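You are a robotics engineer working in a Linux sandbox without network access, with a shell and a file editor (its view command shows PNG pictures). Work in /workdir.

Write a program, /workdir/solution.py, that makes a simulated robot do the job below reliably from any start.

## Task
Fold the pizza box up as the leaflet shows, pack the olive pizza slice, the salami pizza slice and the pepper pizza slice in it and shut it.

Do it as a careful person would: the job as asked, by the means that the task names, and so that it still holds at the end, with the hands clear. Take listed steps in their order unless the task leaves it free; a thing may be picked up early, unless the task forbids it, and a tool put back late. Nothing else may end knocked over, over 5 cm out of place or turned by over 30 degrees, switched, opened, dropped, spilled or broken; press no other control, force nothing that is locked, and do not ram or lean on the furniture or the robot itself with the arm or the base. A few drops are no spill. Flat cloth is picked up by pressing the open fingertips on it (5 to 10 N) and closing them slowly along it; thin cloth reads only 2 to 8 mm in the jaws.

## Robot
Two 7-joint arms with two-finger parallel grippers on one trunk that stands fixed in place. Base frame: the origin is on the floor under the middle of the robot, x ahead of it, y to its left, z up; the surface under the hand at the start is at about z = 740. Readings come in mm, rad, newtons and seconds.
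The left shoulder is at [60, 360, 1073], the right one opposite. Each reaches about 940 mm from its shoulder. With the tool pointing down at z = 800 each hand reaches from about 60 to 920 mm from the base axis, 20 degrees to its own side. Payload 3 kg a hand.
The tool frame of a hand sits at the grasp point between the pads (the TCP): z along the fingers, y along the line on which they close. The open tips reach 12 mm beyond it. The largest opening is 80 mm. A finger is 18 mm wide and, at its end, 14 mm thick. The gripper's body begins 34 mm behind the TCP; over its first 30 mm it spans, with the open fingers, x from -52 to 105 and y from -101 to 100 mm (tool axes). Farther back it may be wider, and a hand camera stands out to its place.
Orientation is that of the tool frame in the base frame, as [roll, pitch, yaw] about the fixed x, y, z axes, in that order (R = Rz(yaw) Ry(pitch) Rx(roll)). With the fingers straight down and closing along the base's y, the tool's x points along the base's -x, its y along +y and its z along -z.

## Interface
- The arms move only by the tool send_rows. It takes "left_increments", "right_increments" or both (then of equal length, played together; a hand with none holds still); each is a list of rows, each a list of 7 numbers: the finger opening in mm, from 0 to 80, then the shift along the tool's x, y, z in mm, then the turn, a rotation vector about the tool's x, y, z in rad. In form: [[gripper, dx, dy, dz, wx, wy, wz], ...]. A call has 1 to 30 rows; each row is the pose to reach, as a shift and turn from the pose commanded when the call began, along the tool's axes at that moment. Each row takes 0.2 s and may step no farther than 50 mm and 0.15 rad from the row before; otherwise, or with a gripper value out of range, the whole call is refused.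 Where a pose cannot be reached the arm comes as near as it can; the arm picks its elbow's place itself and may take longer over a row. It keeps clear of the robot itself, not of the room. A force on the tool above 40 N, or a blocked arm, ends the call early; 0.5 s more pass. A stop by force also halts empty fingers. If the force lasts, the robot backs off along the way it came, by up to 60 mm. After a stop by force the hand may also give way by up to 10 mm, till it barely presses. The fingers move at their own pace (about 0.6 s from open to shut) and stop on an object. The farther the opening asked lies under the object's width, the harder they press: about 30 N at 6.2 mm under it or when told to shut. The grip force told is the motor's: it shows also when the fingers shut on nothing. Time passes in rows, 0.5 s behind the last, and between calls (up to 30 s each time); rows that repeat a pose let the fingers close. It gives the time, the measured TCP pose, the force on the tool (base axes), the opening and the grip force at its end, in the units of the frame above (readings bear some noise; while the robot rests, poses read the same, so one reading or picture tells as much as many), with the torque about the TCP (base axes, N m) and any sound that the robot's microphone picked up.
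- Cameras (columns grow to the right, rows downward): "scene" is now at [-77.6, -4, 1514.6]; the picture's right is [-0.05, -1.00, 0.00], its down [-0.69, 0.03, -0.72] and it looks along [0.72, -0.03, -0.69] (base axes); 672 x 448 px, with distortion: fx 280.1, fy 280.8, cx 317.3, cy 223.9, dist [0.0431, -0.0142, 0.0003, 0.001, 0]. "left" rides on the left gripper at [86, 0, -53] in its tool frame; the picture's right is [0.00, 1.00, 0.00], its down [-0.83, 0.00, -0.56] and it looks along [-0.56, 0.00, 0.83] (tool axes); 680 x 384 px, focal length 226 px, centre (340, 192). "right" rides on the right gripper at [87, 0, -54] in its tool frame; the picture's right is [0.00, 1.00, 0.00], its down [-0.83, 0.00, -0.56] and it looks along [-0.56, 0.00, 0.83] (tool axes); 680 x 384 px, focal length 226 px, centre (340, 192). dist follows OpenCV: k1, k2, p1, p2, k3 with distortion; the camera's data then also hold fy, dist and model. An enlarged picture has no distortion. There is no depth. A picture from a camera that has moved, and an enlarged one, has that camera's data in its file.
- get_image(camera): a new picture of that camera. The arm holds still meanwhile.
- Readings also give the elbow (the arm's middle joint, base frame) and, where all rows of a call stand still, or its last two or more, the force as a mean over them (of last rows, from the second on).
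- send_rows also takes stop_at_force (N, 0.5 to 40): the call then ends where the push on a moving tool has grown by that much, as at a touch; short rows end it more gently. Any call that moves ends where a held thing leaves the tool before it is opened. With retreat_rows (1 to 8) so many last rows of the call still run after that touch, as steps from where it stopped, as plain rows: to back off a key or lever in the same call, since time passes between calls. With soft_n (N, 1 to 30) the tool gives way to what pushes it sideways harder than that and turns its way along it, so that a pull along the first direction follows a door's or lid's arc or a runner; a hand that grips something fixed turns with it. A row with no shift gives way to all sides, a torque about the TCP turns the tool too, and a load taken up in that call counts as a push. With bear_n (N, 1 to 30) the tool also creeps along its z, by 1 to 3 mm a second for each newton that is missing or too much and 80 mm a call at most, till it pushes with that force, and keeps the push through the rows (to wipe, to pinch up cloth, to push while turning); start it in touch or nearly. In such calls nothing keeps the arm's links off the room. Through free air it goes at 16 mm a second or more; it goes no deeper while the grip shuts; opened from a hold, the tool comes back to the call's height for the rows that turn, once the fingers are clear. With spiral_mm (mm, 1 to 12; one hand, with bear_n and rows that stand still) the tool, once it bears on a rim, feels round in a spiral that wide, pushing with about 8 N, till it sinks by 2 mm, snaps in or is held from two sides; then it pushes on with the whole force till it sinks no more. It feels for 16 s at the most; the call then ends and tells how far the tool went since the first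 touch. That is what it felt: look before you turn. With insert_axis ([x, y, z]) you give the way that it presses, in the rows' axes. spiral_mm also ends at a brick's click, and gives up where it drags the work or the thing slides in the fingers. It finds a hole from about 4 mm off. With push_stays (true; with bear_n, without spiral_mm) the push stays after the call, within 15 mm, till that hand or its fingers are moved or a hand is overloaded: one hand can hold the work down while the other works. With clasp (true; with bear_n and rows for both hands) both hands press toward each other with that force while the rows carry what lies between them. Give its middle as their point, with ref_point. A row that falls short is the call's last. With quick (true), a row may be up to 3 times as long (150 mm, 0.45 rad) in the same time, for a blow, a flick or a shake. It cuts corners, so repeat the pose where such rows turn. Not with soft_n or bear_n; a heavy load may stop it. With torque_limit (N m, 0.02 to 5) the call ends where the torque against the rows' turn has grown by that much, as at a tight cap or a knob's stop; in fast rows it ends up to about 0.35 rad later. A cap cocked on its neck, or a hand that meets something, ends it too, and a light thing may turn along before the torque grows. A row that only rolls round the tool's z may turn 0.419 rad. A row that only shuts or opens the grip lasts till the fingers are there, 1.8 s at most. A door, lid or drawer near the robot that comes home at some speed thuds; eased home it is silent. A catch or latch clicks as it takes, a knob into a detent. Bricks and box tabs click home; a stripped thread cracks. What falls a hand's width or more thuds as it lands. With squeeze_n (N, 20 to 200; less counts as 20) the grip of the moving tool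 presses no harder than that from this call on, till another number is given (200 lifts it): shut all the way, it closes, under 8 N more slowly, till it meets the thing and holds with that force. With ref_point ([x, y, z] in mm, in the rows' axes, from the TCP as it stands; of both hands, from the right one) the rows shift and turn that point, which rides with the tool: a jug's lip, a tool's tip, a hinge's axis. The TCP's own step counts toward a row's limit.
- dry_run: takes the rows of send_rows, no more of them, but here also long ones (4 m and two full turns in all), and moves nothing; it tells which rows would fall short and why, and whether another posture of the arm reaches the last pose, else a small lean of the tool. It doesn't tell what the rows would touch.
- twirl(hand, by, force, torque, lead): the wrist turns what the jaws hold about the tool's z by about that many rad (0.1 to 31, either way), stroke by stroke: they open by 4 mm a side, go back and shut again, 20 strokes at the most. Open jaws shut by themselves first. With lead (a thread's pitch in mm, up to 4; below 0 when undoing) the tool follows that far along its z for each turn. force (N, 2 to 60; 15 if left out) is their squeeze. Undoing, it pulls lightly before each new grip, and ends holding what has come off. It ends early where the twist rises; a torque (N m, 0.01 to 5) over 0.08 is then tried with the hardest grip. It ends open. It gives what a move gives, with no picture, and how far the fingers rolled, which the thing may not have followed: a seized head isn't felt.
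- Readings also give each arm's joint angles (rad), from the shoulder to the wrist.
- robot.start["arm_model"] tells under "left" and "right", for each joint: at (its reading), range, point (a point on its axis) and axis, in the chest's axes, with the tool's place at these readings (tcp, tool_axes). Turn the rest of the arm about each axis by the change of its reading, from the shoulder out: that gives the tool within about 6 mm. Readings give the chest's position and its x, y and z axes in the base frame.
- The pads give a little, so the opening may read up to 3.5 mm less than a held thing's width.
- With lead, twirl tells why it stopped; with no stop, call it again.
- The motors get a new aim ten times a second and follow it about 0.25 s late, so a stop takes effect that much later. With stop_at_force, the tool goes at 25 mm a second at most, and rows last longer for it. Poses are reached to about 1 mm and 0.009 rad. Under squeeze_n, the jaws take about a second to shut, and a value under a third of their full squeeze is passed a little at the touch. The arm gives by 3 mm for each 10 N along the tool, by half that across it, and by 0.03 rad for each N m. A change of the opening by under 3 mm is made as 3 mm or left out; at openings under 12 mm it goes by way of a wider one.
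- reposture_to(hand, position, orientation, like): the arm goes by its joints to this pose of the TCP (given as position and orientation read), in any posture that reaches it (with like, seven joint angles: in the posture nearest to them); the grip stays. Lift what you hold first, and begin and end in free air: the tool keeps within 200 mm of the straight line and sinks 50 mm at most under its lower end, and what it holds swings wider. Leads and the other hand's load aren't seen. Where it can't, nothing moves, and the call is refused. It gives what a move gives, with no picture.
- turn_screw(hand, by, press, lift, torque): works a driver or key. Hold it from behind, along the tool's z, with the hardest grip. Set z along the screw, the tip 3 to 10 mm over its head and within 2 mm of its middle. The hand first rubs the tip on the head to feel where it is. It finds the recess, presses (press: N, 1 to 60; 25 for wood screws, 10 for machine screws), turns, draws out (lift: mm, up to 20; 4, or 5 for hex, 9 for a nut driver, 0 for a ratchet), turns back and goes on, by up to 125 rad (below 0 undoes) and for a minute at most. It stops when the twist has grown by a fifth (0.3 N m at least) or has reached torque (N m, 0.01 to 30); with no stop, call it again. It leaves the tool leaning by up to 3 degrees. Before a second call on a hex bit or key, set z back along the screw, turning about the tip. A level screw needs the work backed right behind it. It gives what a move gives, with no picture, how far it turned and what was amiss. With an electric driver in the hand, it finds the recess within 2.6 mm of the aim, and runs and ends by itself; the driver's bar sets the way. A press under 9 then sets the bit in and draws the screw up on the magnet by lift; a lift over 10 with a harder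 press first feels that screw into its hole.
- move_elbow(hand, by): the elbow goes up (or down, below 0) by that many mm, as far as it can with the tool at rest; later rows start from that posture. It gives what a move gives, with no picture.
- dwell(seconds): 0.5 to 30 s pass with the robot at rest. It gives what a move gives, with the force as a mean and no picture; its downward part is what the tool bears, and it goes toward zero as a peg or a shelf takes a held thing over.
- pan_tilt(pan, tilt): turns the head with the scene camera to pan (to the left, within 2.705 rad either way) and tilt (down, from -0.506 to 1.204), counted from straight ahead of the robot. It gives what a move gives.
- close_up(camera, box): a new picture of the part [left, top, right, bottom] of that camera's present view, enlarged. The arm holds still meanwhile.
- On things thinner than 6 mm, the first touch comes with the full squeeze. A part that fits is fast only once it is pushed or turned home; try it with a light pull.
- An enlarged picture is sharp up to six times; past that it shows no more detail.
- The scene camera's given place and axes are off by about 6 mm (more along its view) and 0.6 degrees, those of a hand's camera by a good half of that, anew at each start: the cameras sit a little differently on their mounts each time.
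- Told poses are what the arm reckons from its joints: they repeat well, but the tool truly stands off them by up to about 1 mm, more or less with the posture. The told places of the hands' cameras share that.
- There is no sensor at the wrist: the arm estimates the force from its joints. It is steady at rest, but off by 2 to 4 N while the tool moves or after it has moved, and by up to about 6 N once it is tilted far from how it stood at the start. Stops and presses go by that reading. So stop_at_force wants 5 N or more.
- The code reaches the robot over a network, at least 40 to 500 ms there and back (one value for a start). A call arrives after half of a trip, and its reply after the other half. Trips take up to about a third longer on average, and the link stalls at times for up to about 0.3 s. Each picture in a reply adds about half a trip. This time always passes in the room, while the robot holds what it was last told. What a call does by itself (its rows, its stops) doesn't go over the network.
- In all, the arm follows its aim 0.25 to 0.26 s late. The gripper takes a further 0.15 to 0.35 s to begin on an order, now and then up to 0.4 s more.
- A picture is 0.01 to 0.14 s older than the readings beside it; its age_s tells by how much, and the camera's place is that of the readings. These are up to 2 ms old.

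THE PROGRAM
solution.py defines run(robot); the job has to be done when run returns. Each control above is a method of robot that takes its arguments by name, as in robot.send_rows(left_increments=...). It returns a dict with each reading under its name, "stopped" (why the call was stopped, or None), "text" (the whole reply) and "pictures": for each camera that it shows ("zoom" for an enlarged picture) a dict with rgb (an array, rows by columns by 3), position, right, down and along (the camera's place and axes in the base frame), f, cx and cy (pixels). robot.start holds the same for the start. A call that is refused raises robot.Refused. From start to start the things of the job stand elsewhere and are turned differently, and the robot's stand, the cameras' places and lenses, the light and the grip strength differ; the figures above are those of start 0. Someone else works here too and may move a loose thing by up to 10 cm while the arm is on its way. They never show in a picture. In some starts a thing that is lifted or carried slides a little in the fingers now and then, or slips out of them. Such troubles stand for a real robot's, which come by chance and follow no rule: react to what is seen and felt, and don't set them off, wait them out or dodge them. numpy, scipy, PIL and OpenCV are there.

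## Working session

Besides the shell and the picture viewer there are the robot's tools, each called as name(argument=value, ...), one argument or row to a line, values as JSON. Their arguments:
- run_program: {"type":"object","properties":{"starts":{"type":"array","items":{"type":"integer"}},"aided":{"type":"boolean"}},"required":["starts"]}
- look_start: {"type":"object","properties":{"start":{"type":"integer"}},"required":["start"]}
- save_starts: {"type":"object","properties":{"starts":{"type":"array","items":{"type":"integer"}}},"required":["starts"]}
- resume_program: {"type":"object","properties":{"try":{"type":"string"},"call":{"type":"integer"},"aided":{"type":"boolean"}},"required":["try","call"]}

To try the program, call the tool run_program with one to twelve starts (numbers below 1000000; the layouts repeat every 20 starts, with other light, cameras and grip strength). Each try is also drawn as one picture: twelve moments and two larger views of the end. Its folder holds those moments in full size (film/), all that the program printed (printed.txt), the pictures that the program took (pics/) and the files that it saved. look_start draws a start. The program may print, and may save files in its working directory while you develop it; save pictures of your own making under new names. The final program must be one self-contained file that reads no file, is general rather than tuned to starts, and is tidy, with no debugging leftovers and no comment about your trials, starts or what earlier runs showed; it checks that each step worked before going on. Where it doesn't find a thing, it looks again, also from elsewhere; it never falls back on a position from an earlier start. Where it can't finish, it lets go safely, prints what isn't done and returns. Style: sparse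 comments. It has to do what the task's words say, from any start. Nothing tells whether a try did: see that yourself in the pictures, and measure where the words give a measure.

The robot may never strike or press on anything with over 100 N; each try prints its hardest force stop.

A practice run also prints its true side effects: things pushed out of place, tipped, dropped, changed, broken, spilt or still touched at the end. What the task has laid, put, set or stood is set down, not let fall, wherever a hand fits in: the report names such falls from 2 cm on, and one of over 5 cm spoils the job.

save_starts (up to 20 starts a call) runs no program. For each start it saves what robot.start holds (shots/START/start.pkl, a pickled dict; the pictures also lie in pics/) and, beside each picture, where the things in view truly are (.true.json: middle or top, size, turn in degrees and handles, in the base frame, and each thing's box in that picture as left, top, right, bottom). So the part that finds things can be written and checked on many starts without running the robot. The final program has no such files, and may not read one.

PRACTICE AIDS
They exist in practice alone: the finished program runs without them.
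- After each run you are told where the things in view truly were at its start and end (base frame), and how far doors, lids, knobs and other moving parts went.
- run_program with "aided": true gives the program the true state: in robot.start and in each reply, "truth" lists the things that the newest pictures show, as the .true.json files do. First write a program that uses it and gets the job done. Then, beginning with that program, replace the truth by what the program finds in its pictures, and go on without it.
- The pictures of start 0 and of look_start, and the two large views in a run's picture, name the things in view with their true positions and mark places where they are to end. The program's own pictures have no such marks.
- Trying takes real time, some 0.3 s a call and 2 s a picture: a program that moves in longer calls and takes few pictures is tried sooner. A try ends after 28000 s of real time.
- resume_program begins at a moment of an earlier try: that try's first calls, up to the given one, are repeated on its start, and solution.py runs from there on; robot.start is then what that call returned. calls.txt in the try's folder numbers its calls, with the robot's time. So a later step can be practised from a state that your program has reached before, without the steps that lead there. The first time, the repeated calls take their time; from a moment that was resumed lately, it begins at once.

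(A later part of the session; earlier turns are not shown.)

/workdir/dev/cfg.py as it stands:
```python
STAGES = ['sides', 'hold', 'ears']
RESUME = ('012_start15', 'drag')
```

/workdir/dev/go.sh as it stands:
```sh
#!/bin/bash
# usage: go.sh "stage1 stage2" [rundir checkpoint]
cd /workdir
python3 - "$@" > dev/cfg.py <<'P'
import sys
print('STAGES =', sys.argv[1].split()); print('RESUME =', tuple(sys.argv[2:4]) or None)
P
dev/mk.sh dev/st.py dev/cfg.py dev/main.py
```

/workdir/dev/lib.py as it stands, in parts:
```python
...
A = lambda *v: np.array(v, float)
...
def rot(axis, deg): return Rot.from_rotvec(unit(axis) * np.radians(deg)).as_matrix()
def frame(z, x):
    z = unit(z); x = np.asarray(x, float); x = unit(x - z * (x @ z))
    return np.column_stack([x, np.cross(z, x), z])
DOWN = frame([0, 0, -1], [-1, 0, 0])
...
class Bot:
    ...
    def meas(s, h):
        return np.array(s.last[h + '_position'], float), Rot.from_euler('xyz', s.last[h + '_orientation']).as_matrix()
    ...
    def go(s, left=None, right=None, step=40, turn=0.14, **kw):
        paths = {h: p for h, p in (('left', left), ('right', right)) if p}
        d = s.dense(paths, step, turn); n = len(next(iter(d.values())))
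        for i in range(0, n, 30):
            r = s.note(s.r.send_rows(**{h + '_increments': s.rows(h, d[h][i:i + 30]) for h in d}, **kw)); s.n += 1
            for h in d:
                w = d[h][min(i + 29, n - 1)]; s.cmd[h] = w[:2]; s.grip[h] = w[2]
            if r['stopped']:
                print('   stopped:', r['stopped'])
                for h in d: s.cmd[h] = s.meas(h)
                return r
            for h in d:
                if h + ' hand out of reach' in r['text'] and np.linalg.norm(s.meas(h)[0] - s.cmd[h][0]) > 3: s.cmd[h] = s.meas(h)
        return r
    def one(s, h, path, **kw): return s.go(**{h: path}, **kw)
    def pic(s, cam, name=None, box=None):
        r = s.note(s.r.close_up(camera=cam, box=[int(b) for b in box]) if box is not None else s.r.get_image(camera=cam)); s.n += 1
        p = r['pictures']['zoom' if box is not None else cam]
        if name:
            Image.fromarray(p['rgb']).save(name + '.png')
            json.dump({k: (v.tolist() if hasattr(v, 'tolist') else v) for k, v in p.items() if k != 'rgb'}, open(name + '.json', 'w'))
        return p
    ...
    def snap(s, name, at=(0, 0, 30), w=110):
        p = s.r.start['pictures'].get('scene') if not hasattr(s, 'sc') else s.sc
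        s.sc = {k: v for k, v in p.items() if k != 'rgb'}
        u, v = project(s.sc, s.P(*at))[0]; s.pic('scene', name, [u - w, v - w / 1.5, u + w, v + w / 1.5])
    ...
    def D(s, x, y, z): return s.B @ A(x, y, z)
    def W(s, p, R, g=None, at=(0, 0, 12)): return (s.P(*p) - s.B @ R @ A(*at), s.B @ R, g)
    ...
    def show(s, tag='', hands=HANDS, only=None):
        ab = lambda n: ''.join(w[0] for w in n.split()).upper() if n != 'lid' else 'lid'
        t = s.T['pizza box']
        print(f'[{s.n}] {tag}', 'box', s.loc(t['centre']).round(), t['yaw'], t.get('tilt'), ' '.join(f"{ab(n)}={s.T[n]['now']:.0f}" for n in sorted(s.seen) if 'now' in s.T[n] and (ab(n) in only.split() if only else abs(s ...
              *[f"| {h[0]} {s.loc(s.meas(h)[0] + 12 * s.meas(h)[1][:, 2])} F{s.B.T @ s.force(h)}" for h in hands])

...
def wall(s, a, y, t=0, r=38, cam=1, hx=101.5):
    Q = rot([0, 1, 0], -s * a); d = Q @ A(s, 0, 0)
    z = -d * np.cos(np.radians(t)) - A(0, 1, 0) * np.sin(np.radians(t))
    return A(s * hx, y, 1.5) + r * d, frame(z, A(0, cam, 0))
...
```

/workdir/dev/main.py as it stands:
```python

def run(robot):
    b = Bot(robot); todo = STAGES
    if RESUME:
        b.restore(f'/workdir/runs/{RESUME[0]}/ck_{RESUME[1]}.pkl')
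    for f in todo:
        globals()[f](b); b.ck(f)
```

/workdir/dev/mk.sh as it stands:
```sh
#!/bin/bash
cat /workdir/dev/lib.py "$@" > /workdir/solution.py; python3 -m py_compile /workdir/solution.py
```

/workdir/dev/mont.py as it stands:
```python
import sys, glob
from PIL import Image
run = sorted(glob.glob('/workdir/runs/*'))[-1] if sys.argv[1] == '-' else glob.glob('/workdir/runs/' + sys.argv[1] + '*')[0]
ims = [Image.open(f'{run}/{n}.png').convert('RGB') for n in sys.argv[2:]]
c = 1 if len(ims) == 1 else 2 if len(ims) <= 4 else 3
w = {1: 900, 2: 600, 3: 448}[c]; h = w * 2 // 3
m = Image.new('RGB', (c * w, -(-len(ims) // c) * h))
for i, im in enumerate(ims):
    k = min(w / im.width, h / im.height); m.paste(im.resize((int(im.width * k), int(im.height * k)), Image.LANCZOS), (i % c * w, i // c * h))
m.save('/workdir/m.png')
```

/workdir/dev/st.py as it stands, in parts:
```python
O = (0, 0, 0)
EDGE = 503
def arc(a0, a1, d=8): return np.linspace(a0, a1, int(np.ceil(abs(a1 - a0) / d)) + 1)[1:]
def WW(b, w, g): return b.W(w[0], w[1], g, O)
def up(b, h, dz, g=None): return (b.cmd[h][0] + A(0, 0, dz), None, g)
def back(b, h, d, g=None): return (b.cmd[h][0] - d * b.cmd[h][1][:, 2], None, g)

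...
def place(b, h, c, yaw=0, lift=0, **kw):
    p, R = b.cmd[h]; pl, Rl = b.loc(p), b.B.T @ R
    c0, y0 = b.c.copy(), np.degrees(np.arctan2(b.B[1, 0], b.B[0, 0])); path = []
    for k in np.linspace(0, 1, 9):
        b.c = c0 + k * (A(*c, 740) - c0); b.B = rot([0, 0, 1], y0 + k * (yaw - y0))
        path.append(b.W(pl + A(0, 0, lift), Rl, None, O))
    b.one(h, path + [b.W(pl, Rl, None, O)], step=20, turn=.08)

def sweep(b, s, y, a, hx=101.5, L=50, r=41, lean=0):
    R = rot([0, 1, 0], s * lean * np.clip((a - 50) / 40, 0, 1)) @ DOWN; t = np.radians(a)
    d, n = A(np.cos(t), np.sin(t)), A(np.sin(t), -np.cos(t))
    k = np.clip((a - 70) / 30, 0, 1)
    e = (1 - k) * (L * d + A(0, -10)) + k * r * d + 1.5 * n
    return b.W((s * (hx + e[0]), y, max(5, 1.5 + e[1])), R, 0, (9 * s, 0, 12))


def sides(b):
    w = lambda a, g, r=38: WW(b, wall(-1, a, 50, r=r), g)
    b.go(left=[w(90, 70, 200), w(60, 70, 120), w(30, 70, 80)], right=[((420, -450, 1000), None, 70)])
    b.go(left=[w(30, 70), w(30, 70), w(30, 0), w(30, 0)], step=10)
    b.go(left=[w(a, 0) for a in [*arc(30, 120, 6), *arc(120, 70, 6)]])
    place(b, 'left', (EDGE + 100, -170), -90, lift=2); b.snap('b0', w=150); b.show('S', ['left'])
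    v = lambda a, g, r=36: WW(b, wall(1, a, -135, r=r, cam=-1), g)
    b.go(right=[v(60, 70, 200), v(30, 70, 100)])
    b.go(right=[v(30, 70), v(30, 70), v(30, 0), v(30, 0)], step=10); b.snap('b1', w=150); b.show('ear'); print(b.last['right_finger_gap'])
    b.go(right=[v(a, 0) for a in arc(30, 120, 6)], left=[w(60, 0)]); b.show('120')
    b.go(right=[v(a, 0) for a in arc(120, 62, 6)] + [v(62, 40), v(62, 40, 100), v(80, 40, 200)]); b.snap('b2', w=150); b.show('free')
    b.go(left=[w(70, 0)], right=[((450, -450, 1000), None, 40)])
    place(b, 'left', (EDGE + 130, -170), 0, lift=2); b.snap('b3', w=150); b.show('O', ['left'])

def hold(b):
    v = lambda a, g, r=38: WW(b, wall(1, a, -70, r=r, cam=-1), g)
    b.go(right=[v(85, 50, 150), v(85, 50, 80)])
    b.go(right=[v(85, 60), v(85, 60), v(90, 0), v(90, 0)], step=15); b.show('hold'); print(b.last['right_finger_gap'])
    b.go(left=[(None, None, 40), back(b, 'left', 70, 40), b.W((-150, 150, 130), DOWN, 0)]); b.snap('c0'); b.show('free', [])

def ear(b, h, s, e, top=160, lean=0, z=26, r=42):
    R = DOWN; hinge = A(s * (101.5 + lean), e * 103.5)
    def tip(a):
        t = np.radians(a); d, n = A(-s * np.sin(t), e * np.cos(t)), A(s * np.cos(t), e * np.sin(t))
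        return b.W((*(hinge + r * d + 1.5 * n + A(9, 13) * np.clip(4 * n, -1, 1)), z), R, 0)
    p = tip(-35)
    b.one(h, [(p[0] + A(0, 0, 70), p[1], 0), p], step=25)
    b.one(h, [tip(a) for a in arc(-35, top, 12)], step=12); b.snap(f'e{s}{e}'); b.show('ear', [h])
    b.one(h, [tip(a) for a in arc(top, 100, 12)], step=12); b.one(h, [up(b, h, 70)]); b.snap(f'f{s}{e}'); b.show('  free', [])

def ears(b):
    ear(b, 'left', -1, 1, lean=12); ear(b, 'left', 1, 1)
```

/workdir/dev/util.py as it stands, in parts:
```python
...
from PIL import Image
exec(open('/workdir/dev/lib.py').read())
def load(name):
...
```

```bash
cd /workdir
python3 - <<'E'
s=open('dev/st.py').read()
s=s[:s.index('def sides(b):')]
s+='''
def sides(b):
    w = lambda a, g, r=40: WW(b, wall(-1, a, 50, r=r), g)
    b.go(left=[w(90, 70, 200), w(60, 70, 120), w(30, 70, 80)], right=[((420, -450, 1000), None, 70)])
    b.go(left=[w(30, 70), w(30, 70), w(30, 0), w(30, 0)], step=10)
    b.go(left=[w(a, 0) for a in [*arc(30, 123, 6), *arc(123, 70, 6)]])
    place(b, 'left', (EDGE + 100, -170), -90, lift=2); b.snap('b0', w=150); b.show('S', ['left'])
    v = lambda a, g, r=40: WW(b, wall(1, a, -135, r=r, cam=-1), g)
    b.go(right=[v(60, 70, 200), v(30, 70, 100)])
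    b.go(right=[v(30, 70), v(30, 70), v(30, 0), v(30, 0)], step=10)
    b.go(right=[v(a, 0) for a in arc(30, 124, 6)]); b.show('120')
    b.go(right=[v(a, 0) for a in arc(124, 62, 6)] + [v(62, 40), v(62, 40, 100)]); b.snap('b2', w=150); b.show('free')

def earpose(b, s, e, a, th, g, cam, r=42, h=44):
    a, th = np.radians([a, th]); u, n = A(s * np.cos(a), 0, np.sin(a)), A(-s * np.sin(a), 0, np.cos(a))
    d = A(0, e, 0) * np.cos(th) + n * np.sin(th)
    return b.W(A(s * 101.5, e * 103.5, 1.5) + r * d + h * u, frame(-u, cam * d), g, O)

def ear(b, h, s, e, cam, rest=62, top=142):
    p = lambda a, th, g, **k: earpose(b, s, e, a, th, g, cam, **k)
    b.one(h, [p(rest + 10, 0, 40, h=110), p(rest, 0, 40, h=80)])
    b.one(h, [p(rest, 0, 40), p(rest, 0, 40), p(rest, 0, 0), p(rest, 0, 0)], step=15); print(b.last[h + '_finger_gap'])
    b.one(h, [p(85, 0, 0)] + [p(85, t, 0) for t in arc(0, top)] + [p(85, top, 0)]); b.snap(f'e{s}{e}'); b.show('ear', [h])
    b.one(h, [p(85, t, 0) for t in arc(top, 75)] + [p(rest + 3, 75, 0), p(rest + 3, 75, 30), p(rest + 3, 75, 30), p(rest + 3, 75, 30, h=110)]); b.snap(f'f{s}{e}'); b.show('  free', [])

def ears(b):
    ear(b, 'right', 1, 1, -1)
    b.go(right=[((450, -450, 1000), DOWN, 40)])
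    place(b, 'left', (EDGE + 130, -170), 0, lift=2)
    v = lambda a, g, r=38: WW(b, wall(1, a, -70, r=r, cam=-1), g)
    b.go(right=[v(85, 50, 150), v(85, 50, 80)])
    b.go(right=[v(85, 60), v(85, 60), v(90, 0), v(90, 0)], step=15); b.show('hold'); print(b.last['right_finger_gap'])
    b.go(left=[(None, None, 40), (None, None, 40), back(b, 'left', 70, 40), b.W((-150, 150, 130), DOWN, 40)]); b.snap('c0'); b.show('free', [])
    ear(b, 'left', -1, 1, -1)

def front(b):
    p, R = wall(1, 90, -70, cam=-1)
    lift = lambda t: b.W(p - A(101.5, 0, 0) + A(-101.5, 0, 0) + rot([0, 1, 0], -t) @ A(203, 0, 0), R, 0, O)
    def shovel(th, X=15):
        lean = min(35, 90 - th); t = np.radians(th); Q = rot([1, 0, 0], -lean)
        e = A(X, 106.5 + 107.5 * np.cos(t), 1.5 + 107.5 * np.sin(t)) + Q @ A(0, 1.5, -15)
        return b.W(e, Q @ DOWN, 80, (0, 40, 12))
    s0 = shovel(13)
    b.go(right=[lift(t) for t in arc(0, 20, 5)], left=[(s0[0] + b.D(0, 40, 60), s0[1], 80)])
    b.go(left=[(s0[0] + b.D(0, 40, 0), s0[1], 80), s0], step=12); b.pic('left', 'g0'); b.show('under')
    b.go(right=[lift(t) for t in arc(20, 0, 3)]); b.pic('left', 'g1'); b.show('laid')
    b.go(left=[shovel(t) for t in arc(13, 90, 5)]); b.pic('left', 'g2'); b.show('raised')
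    b.go(left=[shovel(t) for t in arc(90, 40, 10)] + [(None, None, 80)]); b.go(left=[up(b, 'left', 70)]); b.snap('g3', (0, 80, 30), 80); b.show('free', [])

def roll(b):
    X = -15
    def q(psi, g, r=None):
        t = np.radians(psi); k = np.clip((psi - 70) / 20, 0, 1); r = r or 44 - 4 * k
        p = A(X, 106.5, 52.5) + 7 * A(0, -np.sin(t / 2), np.cos(t / 2)) + r * A(0, -np.sin(t), np.cos(t)) + 1.5 * A(0, np.cos(t), np.sin(t))
        if g is None: g = max(13, 109 - p[1])
        return b.W(p, DOWN, g, (0, -g / 2 - 14 * (1 - k), 12))
    def push(th): return b.W((X, 108 + 95 * np.cos(np.radians(th)) + 10 * np.cos(np.radians(th)), 1.5 + 95 * np.sin(np.radians(th))), DOWN, 70, (0, -49, 12))
    p = push(35)
    b.go(left=[(p[0] + A(0, 0, 60), p[1], 70), p])
    b.go(left=[push(t) for t in arc(35, 90)] + [q(a, 70) for a in arc(0, 60)], step=10); b.pic('left', 'h0'); b.show('60')
    b.go(left=[q(a, 70) for a in arc(60, 95)], step=8); b.pic('left', 'h1'); b.show('95')
    b.go(left=[q(a, 70) for a in arc(95, 120)], step=8); b.pic('left', 'h2'); b.show('120')
    b.go(left=[q(120, g) for g in (64, 58, 52)] + [q(a, None) for a in arc(120, 150, 4)], step=8); b.pic('left', 'h3'); b.show('150')
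    b.go(left=[q(a, None) for a in arc(150, 178, 4)] + [(None, None, 0)] * 2, step=8); b.pic('left', 'h4'); b.show('shut'); print(b.last['left_finger_gap'])
    b.go(left=[(None, None, 40)] * 3 + [up(b, 'left', 70)]); b.pic('left', 'h5'); b.show('free', [])
'''
open('dev/st.py','w').write(s)
E
dev/go.sh "sides ears front roll" 012_start15 drag; grep -n "^def " dev/st.py | tail -7
```

```text
36:def sweep(b, s, y, a, hx=101.5, L=50, r=41, lean=0):
45:def sides(b):
57:def earpose(b, s, e, a, th, g, cam, r=42, h=44):
62:def ear(b, h, s, e, cam, rest=62, top=142):
69:def ears(b):
79:def front(b):
93:def roll(b):
```

resume_program(
  try="012_start15",
  call=6,
  aided=true,
)

```text
start 15: the program ran to its end; ended at 141 s after 51 calls; force stops 0; side effects: pizza box left side is still touched; picture: runs/018_start15/film.png
truly, at the start (base frame, mm): pizza box middle [637.0, -25.0, 741.0], turned 180.0 degrees; olive pizza slice middle [870.0, 259.0, 753.0], turned 64.0 degrees; pizza box inside top [637.0, -26.0, 743.0], turned 180.0 degrees; salami pizza slice middle [792.0, 292.0, 753.0], turned 67.0 degrees; pepper pizza slice middle [715.0, 324.0, 753.0], turned 70.0 degrees; pizza box right back ear middle [509.0, -156.0, 741.0], turned to 0.0 degrees (shut 90.0, open 0.0); pizza box back wall middle [636.0, -157.0, 741.0], turned to -0.0 degrees (shut 90.0, open 0.0); pizza box right lid wing middle [519.0, -287.0, 741.0], turned to 0.0 degrees (shut 90.0, open 0.0); pizza box right side middle [509.0, -24.0, 741.0], turned to -0.0 degrees (shut 90.0, open 0.0); pizza box lid middle [636.0, -284.0, 741.0], turned to 0.0 degrees (shut 90.0, open 0.0); pizza box left back ear middle [763.0, -157.0, 741.0], turned to 0.0 degrees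 (shut 90.0, open 0.0); pizza box left lid wing middle [753.0, -288.0, 741.0], turned to 0.0 degrees (shut 90.0, open 0.0); pizza box inner wall middle [637.0, 165.0, 741.0], turned to 0.0 degrees (shut 90.0, open 0.0); pizza box lid flap middle [636.0, -406.0, 741.0], turned to 0.0 degrees (shut 90.0, open 0.0); pizza box left side middle [764.0, -25.0, 741.0], turned to 0.0 degrees (shut 90.0, open 0.0); pizza box right front ear middle [510.0, 108.0, 741.0], turned to -0.0 degrees (shut 90.0, open 0.0)
truly, at the end (base frame, mm): pizza box middle [633.0, -170.0, 742.0], turned 180.0 degrees; olive pizza slice middle [870.0, 259.0, 753.0], turned 64.0 degrees; pizza box inside top [633.0, -172.0, 743.0], turned 180.0 degrees; salami pizza slice middle [792.0, 292.0, 753.0], turned 67.0 degrees; pizza box inner wall middle [633.0, -55.0, 801.0], turned to 40.9 degrees (shut 90.0, open 0.0); pizza box wall top middle [633.0, -33.0, 785.0], turned to 54.9 degrees (shut 90.0, open 0.0); pizza box left back ear middle [734.0, -302.0, 767.0], turned to 0.9 degrees (shut 90.0, open 0.0); pizza box left side middle [735.0, -171.0, 767.0], turned to 89.5 degrees (shut 90.0, open 0.0); pizza box front wall middle [633.0, -48.0, 762.0], turned to 51.2 degrees (shut 90.0, open 0.0); pizza box right front ear middle [538.0, -70.0, 780.0], turned to 95.4 degrees (shut 90.0, open 0.0); pizza box left front ear middle [706.0, -66.0, 767.0], turned to 86.9 degrees (shut 90.0, open 0.0); pizza box back wall middle [632.0, -303.0, 742.0], turned to -0.0 degrees (shut 90.0, open 0.0); pizza box right side middle [515.0, -170.0, 761.0], turned to 51.2 degrees (shut 90.0, open 0.0); pizza box left lid wing middle [749.0, -434.0, 742.0], turned to 0.2 degrees (shut 90.0, open 0.0); pizza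 box lid middle [632.0, -430.0, 742.0], turned to -0.0 degrees (shut 90.0, open 0.0); pizza box right back ear middle [515.0, -302.0, 761.0], turned to 0.0 degrees (shut 90.0, open 0.0)
truly, parts that move: pizza box right back ear turns from 90 (shut) to 0 (open) degrees: 0 at the start, 0 to 0 on the way, 0 at the end; pizza box back wall turns from 90 (shut) to 0 (open) degrees: -0 at the start, -3.8 to 0.2 on the way, -0 at the end; pizza box right lid wing turns from 90 (shut) to 0 (open) degrees: 0 at the start, 0 to 0 on the way, 0 at the end; pizza box right side turns from 90 (shut) to 0 (open) degrees: -0 at the start, -0 to 84 on the way, 51.2 at the end; pizza box lid turns from 90 (shut) to 0 (open) degrees: 0 at the start, -2.2 to 0 on the way, -0 at the end; pizza box left back ear turns from 90 (shut) to 0 (open) degrees: 0 at the start, 0 to 1 on the way, 0.9 at the end; pizza box left lid wing turns from 90 (shut) to 0 (open) degrees: 0 at the start, 0 to 0.2 on the way, 0.2 at the end; pizza box inner wall turns from 90 (shut) to 0 (open) degrees: 0 at the start, 0 to 71.2 on the way, 40.9 at the end
.0 0 BW=-4 LBE=1 LS=60 lid=-2 RS=69 | l [-111.5   52.5   35.8] F[-3.6 -1.  12.7] | r [ 142.  -135.5   79.4] F[-0.6 -0.9  0.8]
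== checkpoint sides after call 16
2.9
[20] ear box [1. 1. 2.] 89.0 1 BW=-4 LBE=1 LFE=142 LS=85 RS=70 | r [81.5 71.9 36.7] F[5.8 4.  0.2]
[22]   free box [3. 2. 1.] 90.0 0 BW=-4 LFE=75 LS=62 RS=69
[26] hold box [ 4. -2.  2.] 179.0 0 LFE=75 LS=91 RS=68 | l [-110.8   49.    35.4] F[-2.3  3.2 14.7] | r [104.  -72.3  28.2] F[ 6.4 -3.8  0.3]
2.9
[28] free box [ 0. -1.  2.] 180.0 0 LFE=75 LS=89 RS=59
2.7
[32] ear box [-1.  1.  2.] 180.0 0 LFE=75 LS=89 RFE=142 RS=84 | l [-78.7  69.6  36.2] F[ 1.5 -2.4 -1.9]
[34]   free box [ 0. -1.  2.] 180.0 0 LFE=75 LS=89 RFE=74 RS=59
== checkpoint ears after call 34
[37] under box [-7. -1. 40.] 180.0 17 LFE=75 LS=72 RFE=74 RS=59 | l [ 14.8 170.3  35.5] F[-0.6  1.9 -0.8] | r [ 89.8 -70.1  97.3] F[-0.1 -0.4 -1.3]
[39] laid box [-1. -1.  2.] -180.0 0 FW=8 IW=3 LFE=75 LS=90 RFE=74 RS=58 WT=4 | l [ 15.  171.   35.1] F[-0.3  1.9 -1.8] | r [101.3 -69.4  28.5] F[ 0.2 -0.5  1.5]
   ! left hand out of reach, approached as far as the arm can: row 16 (row 16: the arm would meet the other arm; short by 4.0 mm and 0.035 rad)
[41] raised box [-1. -1.  2.] -180.0 0 FW=81 IW=6 LFE=89 LS=90 RFE=84 RS=57 WT=8 | l [15.4 70.9 95.6] F[0.4 3.7 1.7] | r [101.2 -70.1  28.1] F[ 0.4 -2.9 -1.1]
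[44] free box [-1.  0.  2.] 180.0 0 FW=39 IW=1 LFE=85 LS=89 RFE=75 WT=2
== checkpoint front after call 44
[47] 60 box [-1. -3.  1.] -180.0 0 FW=91 IW=13 LFE=90 LS=90 RFE=109 RS=56 WT=40 | l [-15.1 114.8  83.2] F[-3.2  4.9  4. ] | r [101.4 -71.4  27.9] F[ 1.3 -3.2 -0.1]
[49] 95 box [-1. -4.  1.] -180.0 0 FW=91 IW=12 LFE=103 LS=90 RFE=144 RS=61 WT=73 | l [-14.   97.3  58.1] F[-0.8  6.4  5.9] | r [101.8 -72.1  27.9] F[ 0.5 -4.5  0.2]
[51] 120 box [-1. -4.  1.] -179.0 0 FW=91 IW=26 LFE=102 LS=90 RFE=155 RS=56 WT=81 | l [-14.1  97.4  44.4] F[-2.7  3.5 13. ] | r [101.5 -71.8  27.9] F[ 0.  -4.2  0.6]
   stopped: stopped in row 11 (left hand): the held thing left the tool; the commanded pose is now the measured one
[53] 150 box [ 0. -1.  2.] -180.0 0 FW=90 IW=43 LFE=90 LS=90 RFE=164 RS=55 WT=98 | l [-14.2  90.9  25.8] F[-1.5 -0.1  1.2] | r [101.6 -69.8  27.9] F[-0.5 -0.9 -1.1]
[55] shut box [0. 0. 1.] 180.0 0 FW=89 IW=71 LFE=90 LS=90 RFE=156 RS=53 WT=91 | l [-13.9  98.5  20.8] F[ 0.1 -6.  11.8] | r [101.3 -68.9  27.9] F[-0.7  1.9 -1.2]
19.4
[57] free box [0. 0. 2.] 180.0 0 FW=51 IW=41 LFE=87 LS=90 RFE=96 RS=51 WT=55
== checkpoint roll after call 57
```

```bash
cd /workdir; python3 dev/mont.py - g1 g2 h0 h1 h2 h3 h4 h5 g3
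```

```text
(no output)
```

View /workdir/m.png

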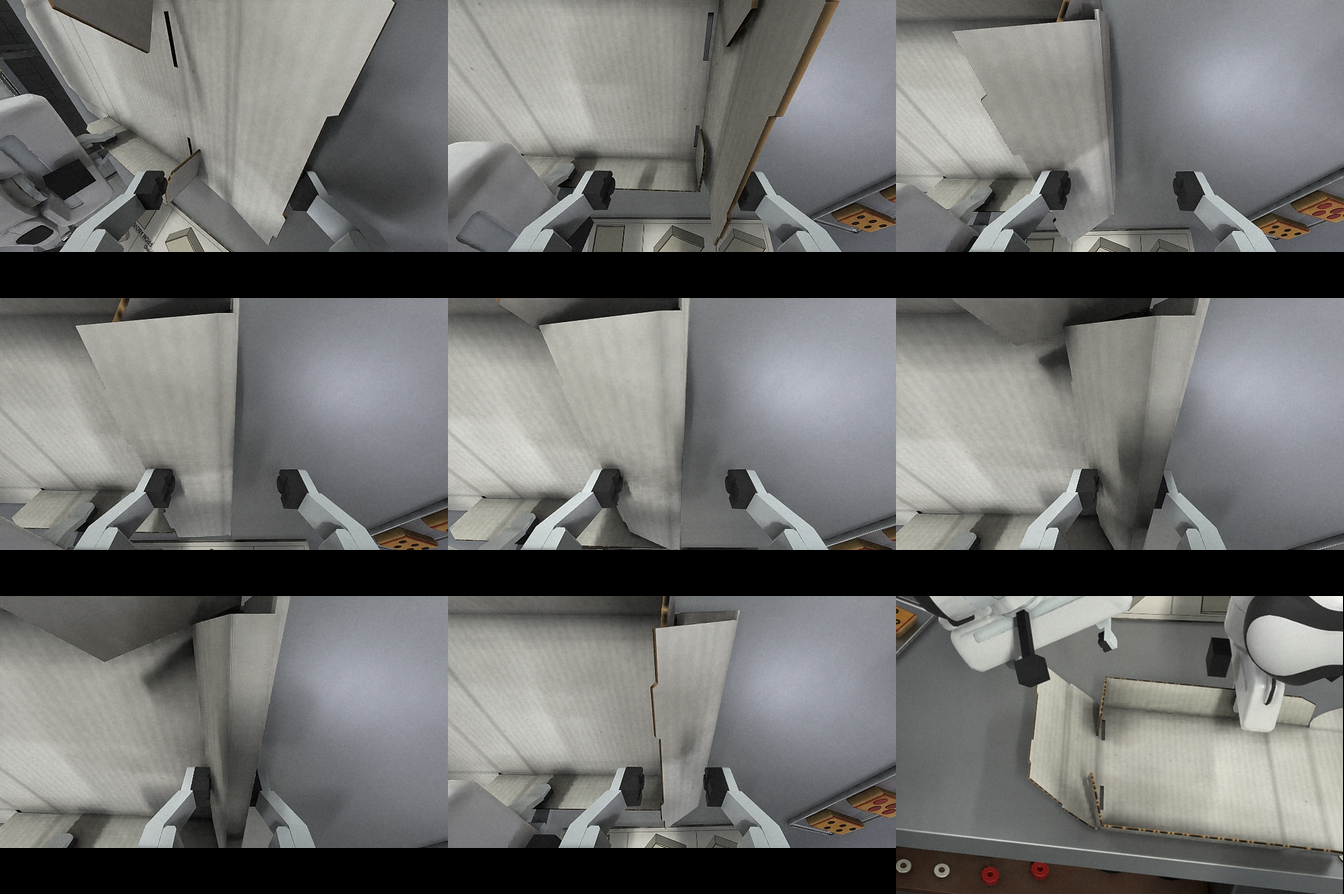

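```bash
cd /workdir
python3 - <<'E'
s=open('dev/lib.py').read()
s=s.replace("""        for i in range(0, n, 30):
            r = s.note""","""        i = -30
        while i + 30 < n:
            i += 30
            r = s.note""")
s=s.replace("""                for h in d: s.cmd[h] = s.meas(h)
                return r""","""                for h in d: s.cmd[h] = s.meas(h)
                if 'left the tool' in r['stopped']:
                    i += max(1, int(r['stopped'].split('row ')[1].split()[0]) - 1) - 30; continue
                return r""")
s=s.replace("print('   stopped:', r['stopped'])","print('   stopped:', r['stopped'][:90])")
open('dev/lib.py','w').write(s)
s=open('dev/st.py').read()
s=s.replace("""    R = rot([0, 1, 0], s * lean * np.clip((a - 50) / 40, 0, 1)) @ DOWN; t""","""    R = rot([0, 1, 0], s * lean) @ frame([0, 0, -1], [s, 0, 0]); t""").replace("R, 0, (9 * s, 0, 12))","R, 0, (-9, 0, 12))")
s=s.replace("def earpose(","""def over(b):
    w = lambda a, g, r=40: WW(b, wall(-1, a, 50, r=r), g)
    p = sweep(b, 1, 50, 45, lean=15)
    b.go(right=[up(b, 'right', 60), (p[0] + A(0, 0, 70), p[1], 0), p], left=[w(55, 0)], step=25)
    b.go(right=[sweep(b, 1, 50, a, lean=15) for a in [*arc(45, 167), 167]], step=8); b.snap('b3'); b.show('swept')
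    b.go(right=[sweep(b, 1, 50, a, lean=15) for a in arc(167, 70)], step=10); b.go(right=[up(b, 'right', 80)], left=[w(70, 0)]); b.snap('b4'); b.show('free', [])

def earpose(""")
i=s.index('def ear(b'); j=s.index('    def shovel')
s=s[:i]+'''def ear(b, h, s, e, cam, rest=62, top=142, th0=0):
    p = lambda a, th, g, **k: earpose(b, s, e, a, th, g, cam, **k)
    b.one(h, [p(rest + 5, th0, 40, h=110), p(rest, th0, 40, h=80)])
    b.one(h, [p(rest, th0, 40), p(rest, th0, 40), p(rest, th0, 0), p(rest, th0, 0)], step=15); print(b.last[h + '_finger_gap'])
    b.one(h, [p(85, th0, 0)] + [p(85, t, 0) for t in arc(th0, top)] + [p(85, top, 0)]); b.snap(f'e{s}{e}'); b.show('ear', [h])
    b.one(h, [p(85, t, 0) for t in arc(top, 75)] + [p(rest + 3, 75, 0), p(rest + 3, 75, 30), p(rest + 3, 75, 30), p(rest + 3, 75, 30, h=110)]); b.snap(f'f{s}{e}'); b.show('  free', [])

def ears(b):
    ear(b, 'right', 1, 1, -1, rest=83, th0=-15)
    b.go(right=[((450, -450, 1000), DOWN, 40)])
    place(b, 'left', (EDGE + 130, -170), 0, lift=2)
    b.go(left=[(None, None, 40), (None, None, 40), back(b, 'left', 70, 40), b.W((-150, 200, 130), DOWN, 40)]); b.snap('c0'); b.show('free', [])
    v = lambda a, g, r=38: WW(b, wall(-1, a, -70, r=r, cam=-1), g)
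    b.go(right=[v(70, 40, 150), v(60, 40, 80)])
    b.go(right=[v(60, 40), v(60, 40), v(60, 0), v(60, 0), v(75, 0), v(88, 0)], step=15); b.show('hold'); print(b.last['right_finger_gap'])
    ear(b, 'left', -1, 1, -1, rest=85)

def front(b):
    p, R = wall(-1, 90, -70, cam=-1)
    lift = lambda t: b.W(p + A(101.5, 0, 0) + A(101.5, 0, 0) + rot([0, 1, 0], t) @ A(-203, 0, 0), R, 0, O)
'''+s[j:]
s=s.replace("def shovel(th, X=15)","def shovel(th, X=-15)").replace("arc(13, 90, 5)","arc(13, 75, 5)").replace("arc(90, 40, 10)","arc(75, 30, 10)").replace("p = push(35)","p = push(25)").replace("arc(35, 90)","arc(25, 90)").replace("    X = -15\n","    X = 0\n")
open('dev/st.py','w').write(s)
E
dev/go.sh "over ears front roll" 018_start15 sides; grep -n "^def " dev/st.py | tail -7; sed -n 14,18p runs/018_start15/calls.txt
```

```text
45:def sides(b):
57:def over(b):
64:def earpose(b, s, e, a, th, g, cam, r=42, h=44):
69:def ear(b, h, s, e, cam, rest=62, top=142, th0=0):
76:def ears(b):
86:def front(b):
100:def roll(b):
14 42.5 s send_rows
15 46.5 s send_rows
16 46.7 s close_up
17 49.8 s send_rows
18 52.5 s send_rows
```

resume_program(
  try="018_start15",
  call=16,
  aided=true,
)

```text
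start 15: the program ran to its end; ended at 154 s after 47 calls; force stops 1, the hardest at 40 N; side effects: pizza box right side is still touched; picture: runs/019_start15/film.png
truly, at the start (base frame, mm): pizza box middle [637.0, -25.0, 741.0], turned 180.0 degrees; olive pizza slice middle [870.0, 259.0, 753.0], turned 64.0 degrees; pizza box inside top [637.0, -26.0, 743.0], turned 180.0 degrees; salami pizza slice middle [792.0, 292.0, 753.0], turned 67.0 degrees; pepper pizza slice middle [715.0, 324.0, 753.0], turned 70.0 degrees; pizza box right back ear middle [509.0, -156.0, 741.0], turned to 0.0 degrees (shut 90.0, open 0.0); pizza box back wall middle [636.0, -157.0, 741.0], turned to -0.0 degrees (shut 90.0, open 0.0); pizza box right lid wing middle [519.0, -287.0, 741.0], turned to 0.0 degrees (shut 90.0, open 0.0); pizza box right side middle [509.0, -24.0, 741.0], turned to -0.0 degrees (shut 90.0, open 0.0); pizza box lid middle [636.0, -284.0, 741.0], turned to 0.0 degrees (shut 90.0, open 0.0); pizza box left back ear middle [763.0, -157.0, 741.0], turned to 0.0 degrees (shut 90.0, open 0.0); pizza box left lid wing middle [753.0, -288.0, 741.0], turned to 0.0 degrees (shut 90.0, open 0.0); pizza box inner wall middle [637.0, 165.0, 741.0], turned to 0.0 degrees (shut 90.0, open 0.0); pizza box lid flap middle [636.0, -406.0, 741.0], turned to 0.0 degrees (shut 90.0, open 0.0); pizza box left side middle [764.0, -25.0, 741.0], turned to 0.0 degrees (shut 90.0, open 0.0); pizza box right front ear middle [510.0, 108.0, 741.0], turned to -0.0 degrees (shut 90.0, open 0.0)
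truly, at the end (base frame, mm): pizza box middle [636.0, -161.0, 741.0], turned 180.0 degrees; olive pizza slice middle [870.0, 259.0, 753.0], turned 64.0 degrees; pizza box inside top [636.0, -162.0, 743.0], turned 180.0 degrees; salami pizza slice middle [792.0, 292.0, 753.0], turned 67.0 degrees; pizza box right back ear middle [533.0, -292.0, 767.0], turned to 0.0 degrees (shut 90.0, open 0.0); pizza box right side middle [534.0, -160.0, 767.0], turned to 89.1 degrees (shut 90.0, open 0.0); pizza box wall top middle [636.0, -6.0, 767.0], turned to 6.3 degrees (shut 90.0, open 0.0); pizza box front wall middle [636.0, -31.0, 753.0], turned to 26.9 degrees (shut 90.0, open 0.0); pizza box inner wall middle [636.0, 18.0, 783.0], turned to 1.3 degrees (shut 90.0, open 0.0); pizza box right front ear middle [563.0, -54.0, 767.0], turned to 82.9 degrees (shut 90.0, open 0.0); pizza box left front ear middle [725.0, -51.0, 778.0], turned to 76.1 degrees (shut 90.0, open 0.0); pizza box back wall middle [635.0, -293.0, 741.0], turned to 0.0 degrees (shut 90.0, open 0.0); pizza box left side middle [750.0, -161.0, 764.0], turned to 60.6 degrees (shut 90.0, open 0.0); pizza box right lid wing middle [518.0, -423.0, 742.0], turned to 0.0 degrees (shut 90.0, open 0.0); pizza box lid middle [635.0, -420.0, 742.0], turned to -0.0 degrees (shut 90.0, open 0.0); pizza box left back ear middle [749.0, -293.0, 764.0], turned to 0.9 degrees (shut 90.0, open 0.0)
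truly, parts that move: pizza box right back ear turns from 90 (shut) to 0 (open) degrees: 0 at the start, 0 to 0 on the way, 0 at the end; pizza box back wall turns from 90 (shut) to 0 (open) degrees: -0 at the start, -3.9 to 0.3 on the way, 0 at the end; pizza box right lid wing turns from 90 (shut) to 0 (open) degrees: 0 at the start, 0 to 0 on the way, 0 at the end; pizza box right side turns from 90 (shut) to 0 (open) degrees: -0 at the start, -0 to 89.7 on the way, 89.1 at the end; pizza box lid turns from 90 (shut) to 0 (open) degrees: 0 at the start, -2.2 to 0 on the way, -0 at the end; pizza box left back ear turns from 90 (shut) to 0 (open) degrees: 0 at the start, 0 to 1 on the way, 0.9 at the end; pizza box left lid wing turns from 90 (shut) to 0 (open) degrees: 0 at the start, 0 to 0.2 on the way, 0.2 at the end; pizza box inner wall turns from 90 (shut) to 0 (open) degrees: 0 at the start, 0 to 6.7 on the way, 1.3 at the end
   stopped: stopped in row 13 (right hand): the force on the tool passed its limit at 40 N (the readin
[19] swept box [-8.  5. 18.] 90.0 9 BW=-4 FW=2 LBE=1 LS=78 RS=65 | l [-128.4   54.3   31.7] F[-2.5 -1.8  1.5] | r [101.2  53.1  32. ] F[3.8 0.4 0.5]
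[22] free box [-8.  5.  1.] 90.0 0 BW=-4 LS=62 RS=70
== checkpoint over after call 22
2.5
[26] ear box [-8.  0.  1.] 88.0 0 BW=-4 FW=1 LFE=144 LS=86 RS=69 | r [77.3 73.  40.4] F[-2.8  6.   8.8]
[28]   free box [-8.  5.  2.] 90.0 0 BW=-4 LFE=75 LS=62 RS=70
[32] free box [ 9. 10.  2.] -180.0 0 LFE=75 LS=61 RS=59
[34] hold box [ 3. 10.  1.] -180.0 0 LS=61 RS=86 | l [-146.4  207.6  137.3] F[-1.6  0.9  0.4] | r [-100.   -69.3   32.6] F[ 1.7 -3.5 12.7]
2.9
2.1
[38] ear box [ 3. 10.  2.] 180.0 0 LFE=75 LS=61 RFE=141 RS=86 | l [-73.3  79.4  41.4] F[-1.  -0.6  0.5]
[40]   free box [3. 9. 1.] 180.0 0 LFE=75 RFE=74 RS=87
== checkpoint ears after call 40
[43] under box [ 9.  8. 38.] 180.0 16 LFE=75 LS=61 RFE=74 RS=74 | l [-11.4 180.9  42.5] F[-3.5  0.5 -0.5] | r [-89.1 -70.   96.5] F[ 0.  -0.2  0. ]
[45] laid box [1. 8. 1.] 179.0 0 FW=9 IW=5 LFE=75 RFE=74 RS=90 WT=5 | l [-11.4 181.3  42.5] F[-3.8  0.9 -1.8] | r [-100.9  -69.4   32.2] F[-3.6 -3.1 12.4]
[47] raised box [3. 9. 1.] 180.0 0 FW=66 IW=7 LFE=76 LS=61 RFE=88 RS=89 WT=13 | l [-10.7 103.4 108.2] F[-3.1  0.7 -0.7] | r [-99.5 -68.9  32.1] F[ 1.5 -0.2 12.7]
[50] free box [3. 9. 1.] 180.0 0 FW=30 IW=1 LFE=76 RFE=84 RS=89 WT=6
== checkpoint front after call 50
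[53] 60 box [3. 9. 1.] 180.0 0 FW=30 IW=1 LFE=76 LS=61 RFE=84 RS=89 WT=6 | l [  4.7 124.2  88.8] F[-1.3  2.3  1.7] | r [-99.6 -68.9  32.1] F[ 0.7 -0.4 12.8]
[55] 95 box [3. 9. 1.] 180.0 0 FW=30 IW=1 LFE=76 LS=61 RFE=84 RS=89 WT=6 | l [  4.3 105.6  61.8] F[-1.4  1.3  1.7] | r [-99.7 -68.9  32.1] F[ 0.4 -0.7 13.1]
[57] 120 box [3. 9. 1.] 180.0 0 FW=30 IW=1 LFE=76 LS=61 RFE=84 RS=89 WT=6 | l [  4.2 109.9  44.1] F[-0.7 -0.6  2.5] | r [-99.7 -68.9  32.1] F[ 0.7 -0.7 12.6]
[59] 150 box [3. 9. 1.] 180.0 0 FW=30 IW=1 LFE=76 LS=61 RFE=84 RS=89 WT=6 | l [  4.5 104.   27.2] F[-1.4 -2.3  2.6] | r [-99.7 -68.9  32.1] F[ 0.6 -0.7 12.6]
[61] shut box [3. 9. 1.] 180.0 0 FW=30 IW=1 LFE=76 LS=61 RFE=84 RS=89 WT=6 | l [  4.5 113.1  19.5] F[-1.4 -1.6 -0.4] | r [-99.7 -68.9  32.1] F[ 0.7 -0.4 12.4]
0.0
[63] free box [3. 9. 1.] 180.0 0 FW=27 IW=1 LFE=76 LS=61 RFE=83 RS=89 WT=6
== checkpoint roll after call 63
```

```bash
cd /workdir; python3 - <<'E'
s=open('dev/st.py').read()
i=s.index('def sweep('); j=s.index('def sides(')
s=s[:i]+'''def sweep(b, s, y, a, hx=101.5, L=50, r=42, g=80):
    t = np.radians(a); d, n = A(np.cos(t), np.sin(t)), A(np.sin(t), -np.cos(t))
    k = np.clip((a - 85) / 25, 0, 1)
    e = (1 - k) * (L * d + A(4, -11)) + k * r * d + 1.5 * n
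    return b.W((s * (hx + e[0]), y, 1.5 + e[1]), frame([0, 0, -1], [0, -1, 0]), g, (0, s * (g / 2 + 14), 12))

'''+s[j:]
s=s.replace(", lean=15)",")").replace("p], left=[w(55, 0)], step=25)","p], step=25)")
s=s.replace("(p[0] + A(0, 0, 70), p[1], 0), p]","(p[0] + A(0, 0, 70), p[1], 80), p]")
s=s.replace("""    b.go(right=[sweep(b, 1, 50, a) for a in [*arc(45, 167), 167]], step=8); b.snap('b3'); b.show('swept')""",
"""    b.go(right=[sweep(b, 1, 50, a) for a in arc(45, 110)], step=8); b.pic('right', 'b2'); b.show('swept')
    b.go(right=[sweep(b, 1, 50, a) for a in [*arc(110, 165), 165]], step=8); b.pic('right', 'b3'); b.show('swept')""").replace("arc(167, 70)","arc(165, 70)")
s=s.replace("arc(13, 75, 5)","arc(13, 85, 5)").replace("arc(75, 30, 10)","arc(85, 30, 10)")
s=s.replace("p = push(25)","p = b.W((X, 225, 40), DOWN, 70, (0, -49, 12))").replace("arc(25, 90)","arc(30, 90)")
open('dev/st.py','w').write(s)
E
dev/go.sh "over ears front roll" 018_start15 sides; python3 - <<'E'
exec(open('/workdir/dev/lib.py').read())
print(frame([0,0,-1],[0,-1,0]))
E
```

```text
[[ 0. -1.  0.]
 [-1. -0.  0.]
 [ 0. -0. -1.]]
```

resume_program(
  try="018_start15",
  call=16,
  aided=true,
)

```text
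start 15: the program ran to its end; ended at 156 s after 49 calls; force stops 1, the hardest at 42 N; side effects: pizza box right side is still touched; picture: runs/020_start15/film.png
truly, at the start (base frame, mm): pizza box middle [637.0, -25.0, 741.0], turned 180.0 degrees; olive pizza slice middle [870.0, 259.0, 753.0], turned 64.0 degrees; pizza box inside top [637.0, -26.0, 743.0], turned 180.0 degrees; salami pizza slice middle [792.0, 292.0, 753.0], turned 67.0 degrees; pepper pizza slice middle [715.0, 324.0, 753.0], turned 70.0 degrees; pizza box right back ear middle [509.0, -156.0, 741.0], turned to 0.0 degrees (shut 90.0, open 0.0); pizza box back wall middle [636.0, -157.0, 741.0], turned to -0.0 degrees (shut 90.0, open 0.0); pizza box right lid wing middle [519.0, -287.0, 741.0], turned to 0.0 degrees (shut 90.0, open 0.0); pizza box right side middle [509.0, -24.0, 741.0], turned to -0.0 degrees (shut 90.0, open 0.0); pizza box lid middle [636.0, -284.0, 741.0], turned to 0.0 degrees (shut 90.0, open 0.0); pizza box left back ear middle [763.0, -157.0, 741.0], turned to 0.0 degrees (shut 90.0, open 0.0); pizza box left lid wing middle [753.0, -288.0, 741.0], turned to 0.0 degrees (shut 90.0, open 0.0); pizza box inner wall middle [637.0, 165.0, 741.0], turned to 0.0 degrees (shut 90.0, open 0.0); pizza box lid flap middle [636.0, -406.0, 741.0], turned to 0.0 degrees (shut 90.0, open 0.0); pizza box left side middle [764.0, -25.0, 741.0], turned to 0.0 degrees (shut 90.0, open 0.0); pizza box right front ear middle [510.0, 108.0, 741.0], turned to -0.0 degrees (shut 90.0, open 0.0)
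truly, at the end (base frame, mm): pizza box middle [634.0, -171.0, 741.0], turned -180.0 degrees; olive pizza slice middle [870.0, 259.0, 753.0], turned 64.0 degrees; pizza box inside top [634.0, -173.0, 743.0], turned -180.0 degrees; salami pizza slice middle [792.0, 292.0, 753.0], turned 67.0 degrees; pizza box right back ear middle [532.0, -303.0, 767.0], turned to 0.0 degrees (shut 90.0, open 0.0); pizza box right side middle [532.0, -171.0, 767.0], turned to 89.6 degrees (shut 90.0, open 0.0); pizza box front wall middle [633.0, -39.0, 742.0], turned to 0.0 degrees (shut 90.0, open 0.0); pizza box right front ear middle [560.0, -61.0, 767.0], turned to 76.0 degrees (shut 90.0, open 0.0); pizza box left front ear middle [713.0, -60.0, 773.0], turned to 74.8 degrees (shut 90.0, open 0.0); pizza box wall top middle [633.0, -10.0, 742.0], turned to 0.0 degrees (shut 90.0, open 0.0); pizza box inner wall middle [633.0, 19.0, 742.0], turned to 0.0 degrees (shut 90.0, open 0.0); pizza box back wall middle [634.0, -303.0, 741.0], turned to 0.0 degrees (shut 90.0, open 0.0); pizza box left side middle [741.0, -171.0, 767.0], turned to 77.4 degrees (shut 90.0, open 0.0); pizza box right lid wing middle [517.0, -434.0, 742.0], turned to 0.0 degrees (shut 90.0, open 0.0); pizza box lid middle [634.0, -430.0, 741.0], turned to -0.0 degrees (shut 90.0, open 0.0); pizza box left back ear middle [744.0, -302.0, 766.0], turned to -5.5 degrees (shut 90.0, open 0.0)
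truly, parts that move: pizza box right back ear turns from 90 (shut) to 0 (open) degrees: 0 at the start, 0 to 0 on the way, 0 at the end; pizza box back wall turns from 90 (shut) to 0 (open) degrees: -0 at the start, -3.8 to 1 on the way, 0 at the end; pizza box right lid wing turns from 90 (shut) to 0 (open) degrees: 0 at the start, 0 to 0 on the way, 0 at the end; pizza box right side turns from 90 (shut) to 0 (open) degrees: -0 at the start, -0 to 89.6 on the way, 89.6 at the end; pizza box lid turns from 90 (shut) to 0 (open) degrees: 0 at the start, -2.2 to 0 on the way, -0 at the end; pizza box left back ear turns from 90 (shut) to 0 (open) degrees: 0 at the start, -11.9 to 1 on the way, -5.5 at the end; pizza box left lid wing turns from 90 (shut) to 0 (open) degrees: 0 at the start, 0 to 0.2 on the way, 0.2 at the end; pizza box inner wall turns from 90 (shut) to 0 (open) degrees: 0 at the start, 0 to 0 on the way, 0 at the end
[19] swept box [3. 2. 3.] 90.0 1 BW=-4 LBE=1 LS=111 RS=70 | l [-111.7   52.6   35.7] F[-2.6 -1.1 13.5] | r [144.2  49.9  41.9] F[ 5.2 -1.4  1.5]
[21] swept box [0. 3. 1.] 90.0 0 BW=-4 LBE=-12 LFE=-12 LS=144 RS=70 | l [-113.6   52.5   35.6] F[-5.8 -0.6 12.9] | r [121.9  50.9  23.4] F[19.4 -6.8 23.1]
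[24] free box [2. 3. 2.] 90.0 0 BW=-4 LBE=-6 LFE=-6 LS=78 lid=-2 RS=69
== checkpoint over after call 24
2.3
[28] ear box [2. 1. 2.] 90.0 0 BW=-4 LBE=-6 LFE=142 LS=86 lid=-2 RS=69 | r [81.8 73.6 35.9] F[ 7.5  6.3 -1.3]
[30]   free box [3. 2. 2.] 90.0 0 BW=-4 LBE=-6 LFE=75 LS=78 RS=69
[34] free box [ 4. -3.  2.] 179.0 0 LFE=75 LS=78 RS=59
[36] hold box [ 0. -2.  2.] 180.0 0 LBE=-6 LFE=75 LS=78 RS=87 | l [-152.4  198.1  124. ] F[-1.1 -0.8 -0.4] | r [-102.4  -69.8   29.3] F[-1.2 -0.7  3.7]
2.9
2.9
[40] ear box [-2.  3.  2.] -178.0 0 LBE=-6 LFE=75 LS=78 RFE=144 RS=86 | l [-80.9  68.   28.7] F[ 2.2 -2.1 -0.5]
[42]   free box [ 0. -2.  1.] 180.0 0 LFE=75 LS=78 RFE=76 RS=88
== checkpoint ears after call 42
   stopped: stopped in row 9 (left hand): the force on the tool passed its limit at 42 N (the readings
[45] under box [ 8. -1. 40.] -180.0 17 BW=1 LFE=75 LS=77 RFE=76 RS=73 | l [-17.3 189.1  30.2] F[-2.7 -0.8  0.1] | r [-88.6 -69.6  97.5] F[ 0.2 -0.2 -0.1]
[47] laid box [ 1. -1.  1.] -180.0 0 LFE=75 LS=77 RFE=76 RS=90 | l [-17.1 189.5  30.5] F[-1.7 -0.2 -0.7] | r [-100.5  -69.7   29.2] F[ 0.1 -1.1  4.5]
[49] raised box [ 1. -1.  1.] -180.0 0 LFE=75 LS=77 RFE=76 RS=89 | l [-15.9  77.2  97.9] F[-0.5 -1.1 -0.4] | r [-100.9  -69.4   29.2] F[ 0.2 -0.2  4.8]
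[52] free box [ 1. -1.  1.] -180.0 0 LFE=75 LS=77 RFE=76 RS=90
== checkpoint front after call 52
[55] 60 box [ 1. -1.  1.] -180.0 0 LFE=75 LS=77 RFE=76 RS=90 | l [ -0.4 115.1  82.6] F[-1.1  1.4  2.1] | r [-101.2  -69.4   29. ] F[-0.3  0.6  4.3]
[57] 95 box [ 1. -1.  1.] -180.0 0 LFE=75 LS=77 RFE=76 RS=90 | l [-0.3 96.6 56.2] F[-0.8  0.4  1.8] | r [-101.2  -69.4   29. ] F[-0.7  0.4  4.8]
[59] 120 box [ 1. -1.  1.] -180.0 0 LFE=75 LS=77 RFE=76 RS=90 | l [ 0.  99.7 38.6] F[-1.6 -2.1  2. ] | r [-101.2  -69.4   29. ] F[-0.6  0.2  4.6]
[61] 150 box [ 1. -1.  1.] -180.0 0 LFE=75 LS=77 RFE=76 RS=90 | l [-0.1 93.6 20.8] F[-1.6  0.1  2. ] | r [-101.2  -69.4   29. ] F[-0.3  0.3  4. ]
[63] shut box [ 1. -1.  1.] -180.0 0 LFE=75 LS=77 RFE=76 RS=90 | l [ -0.3 103.4  13.8] F[-2.2 -0.5  0.9] | r [-101.2  -69.4   29. ] F[-0.1  0.4  3.8]
0.0
[65] free box [ 1. -1.  1.] -180.0 0 LFE=75 LS=77 RFE=76 RS=90
== checkpoint roll after call 65
```

```bash
cd /workdir; sed -n 41,48p runs/020_start15/calls.txt; ls runs/020_start15/film; python3 dev/mont.py - g0 b3 c0 e-11
```

```text
41 114.5 s send_rows
42 114.7 s close_up
43 118.1 s send_rows
44 120.7 s send_rows
45 120.9 s get_image
46 123.3 s send_rows
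47 123.6 s get_image
48 127.6 s send_rows
00_46s.png
01_53s.png
02_66s.png
03_72s.png
04_85s.png
05_91s.png
06_105s.png
07_114s.png
08_128s.png
09_135s.png
10_153s.png
11_156s.png
```

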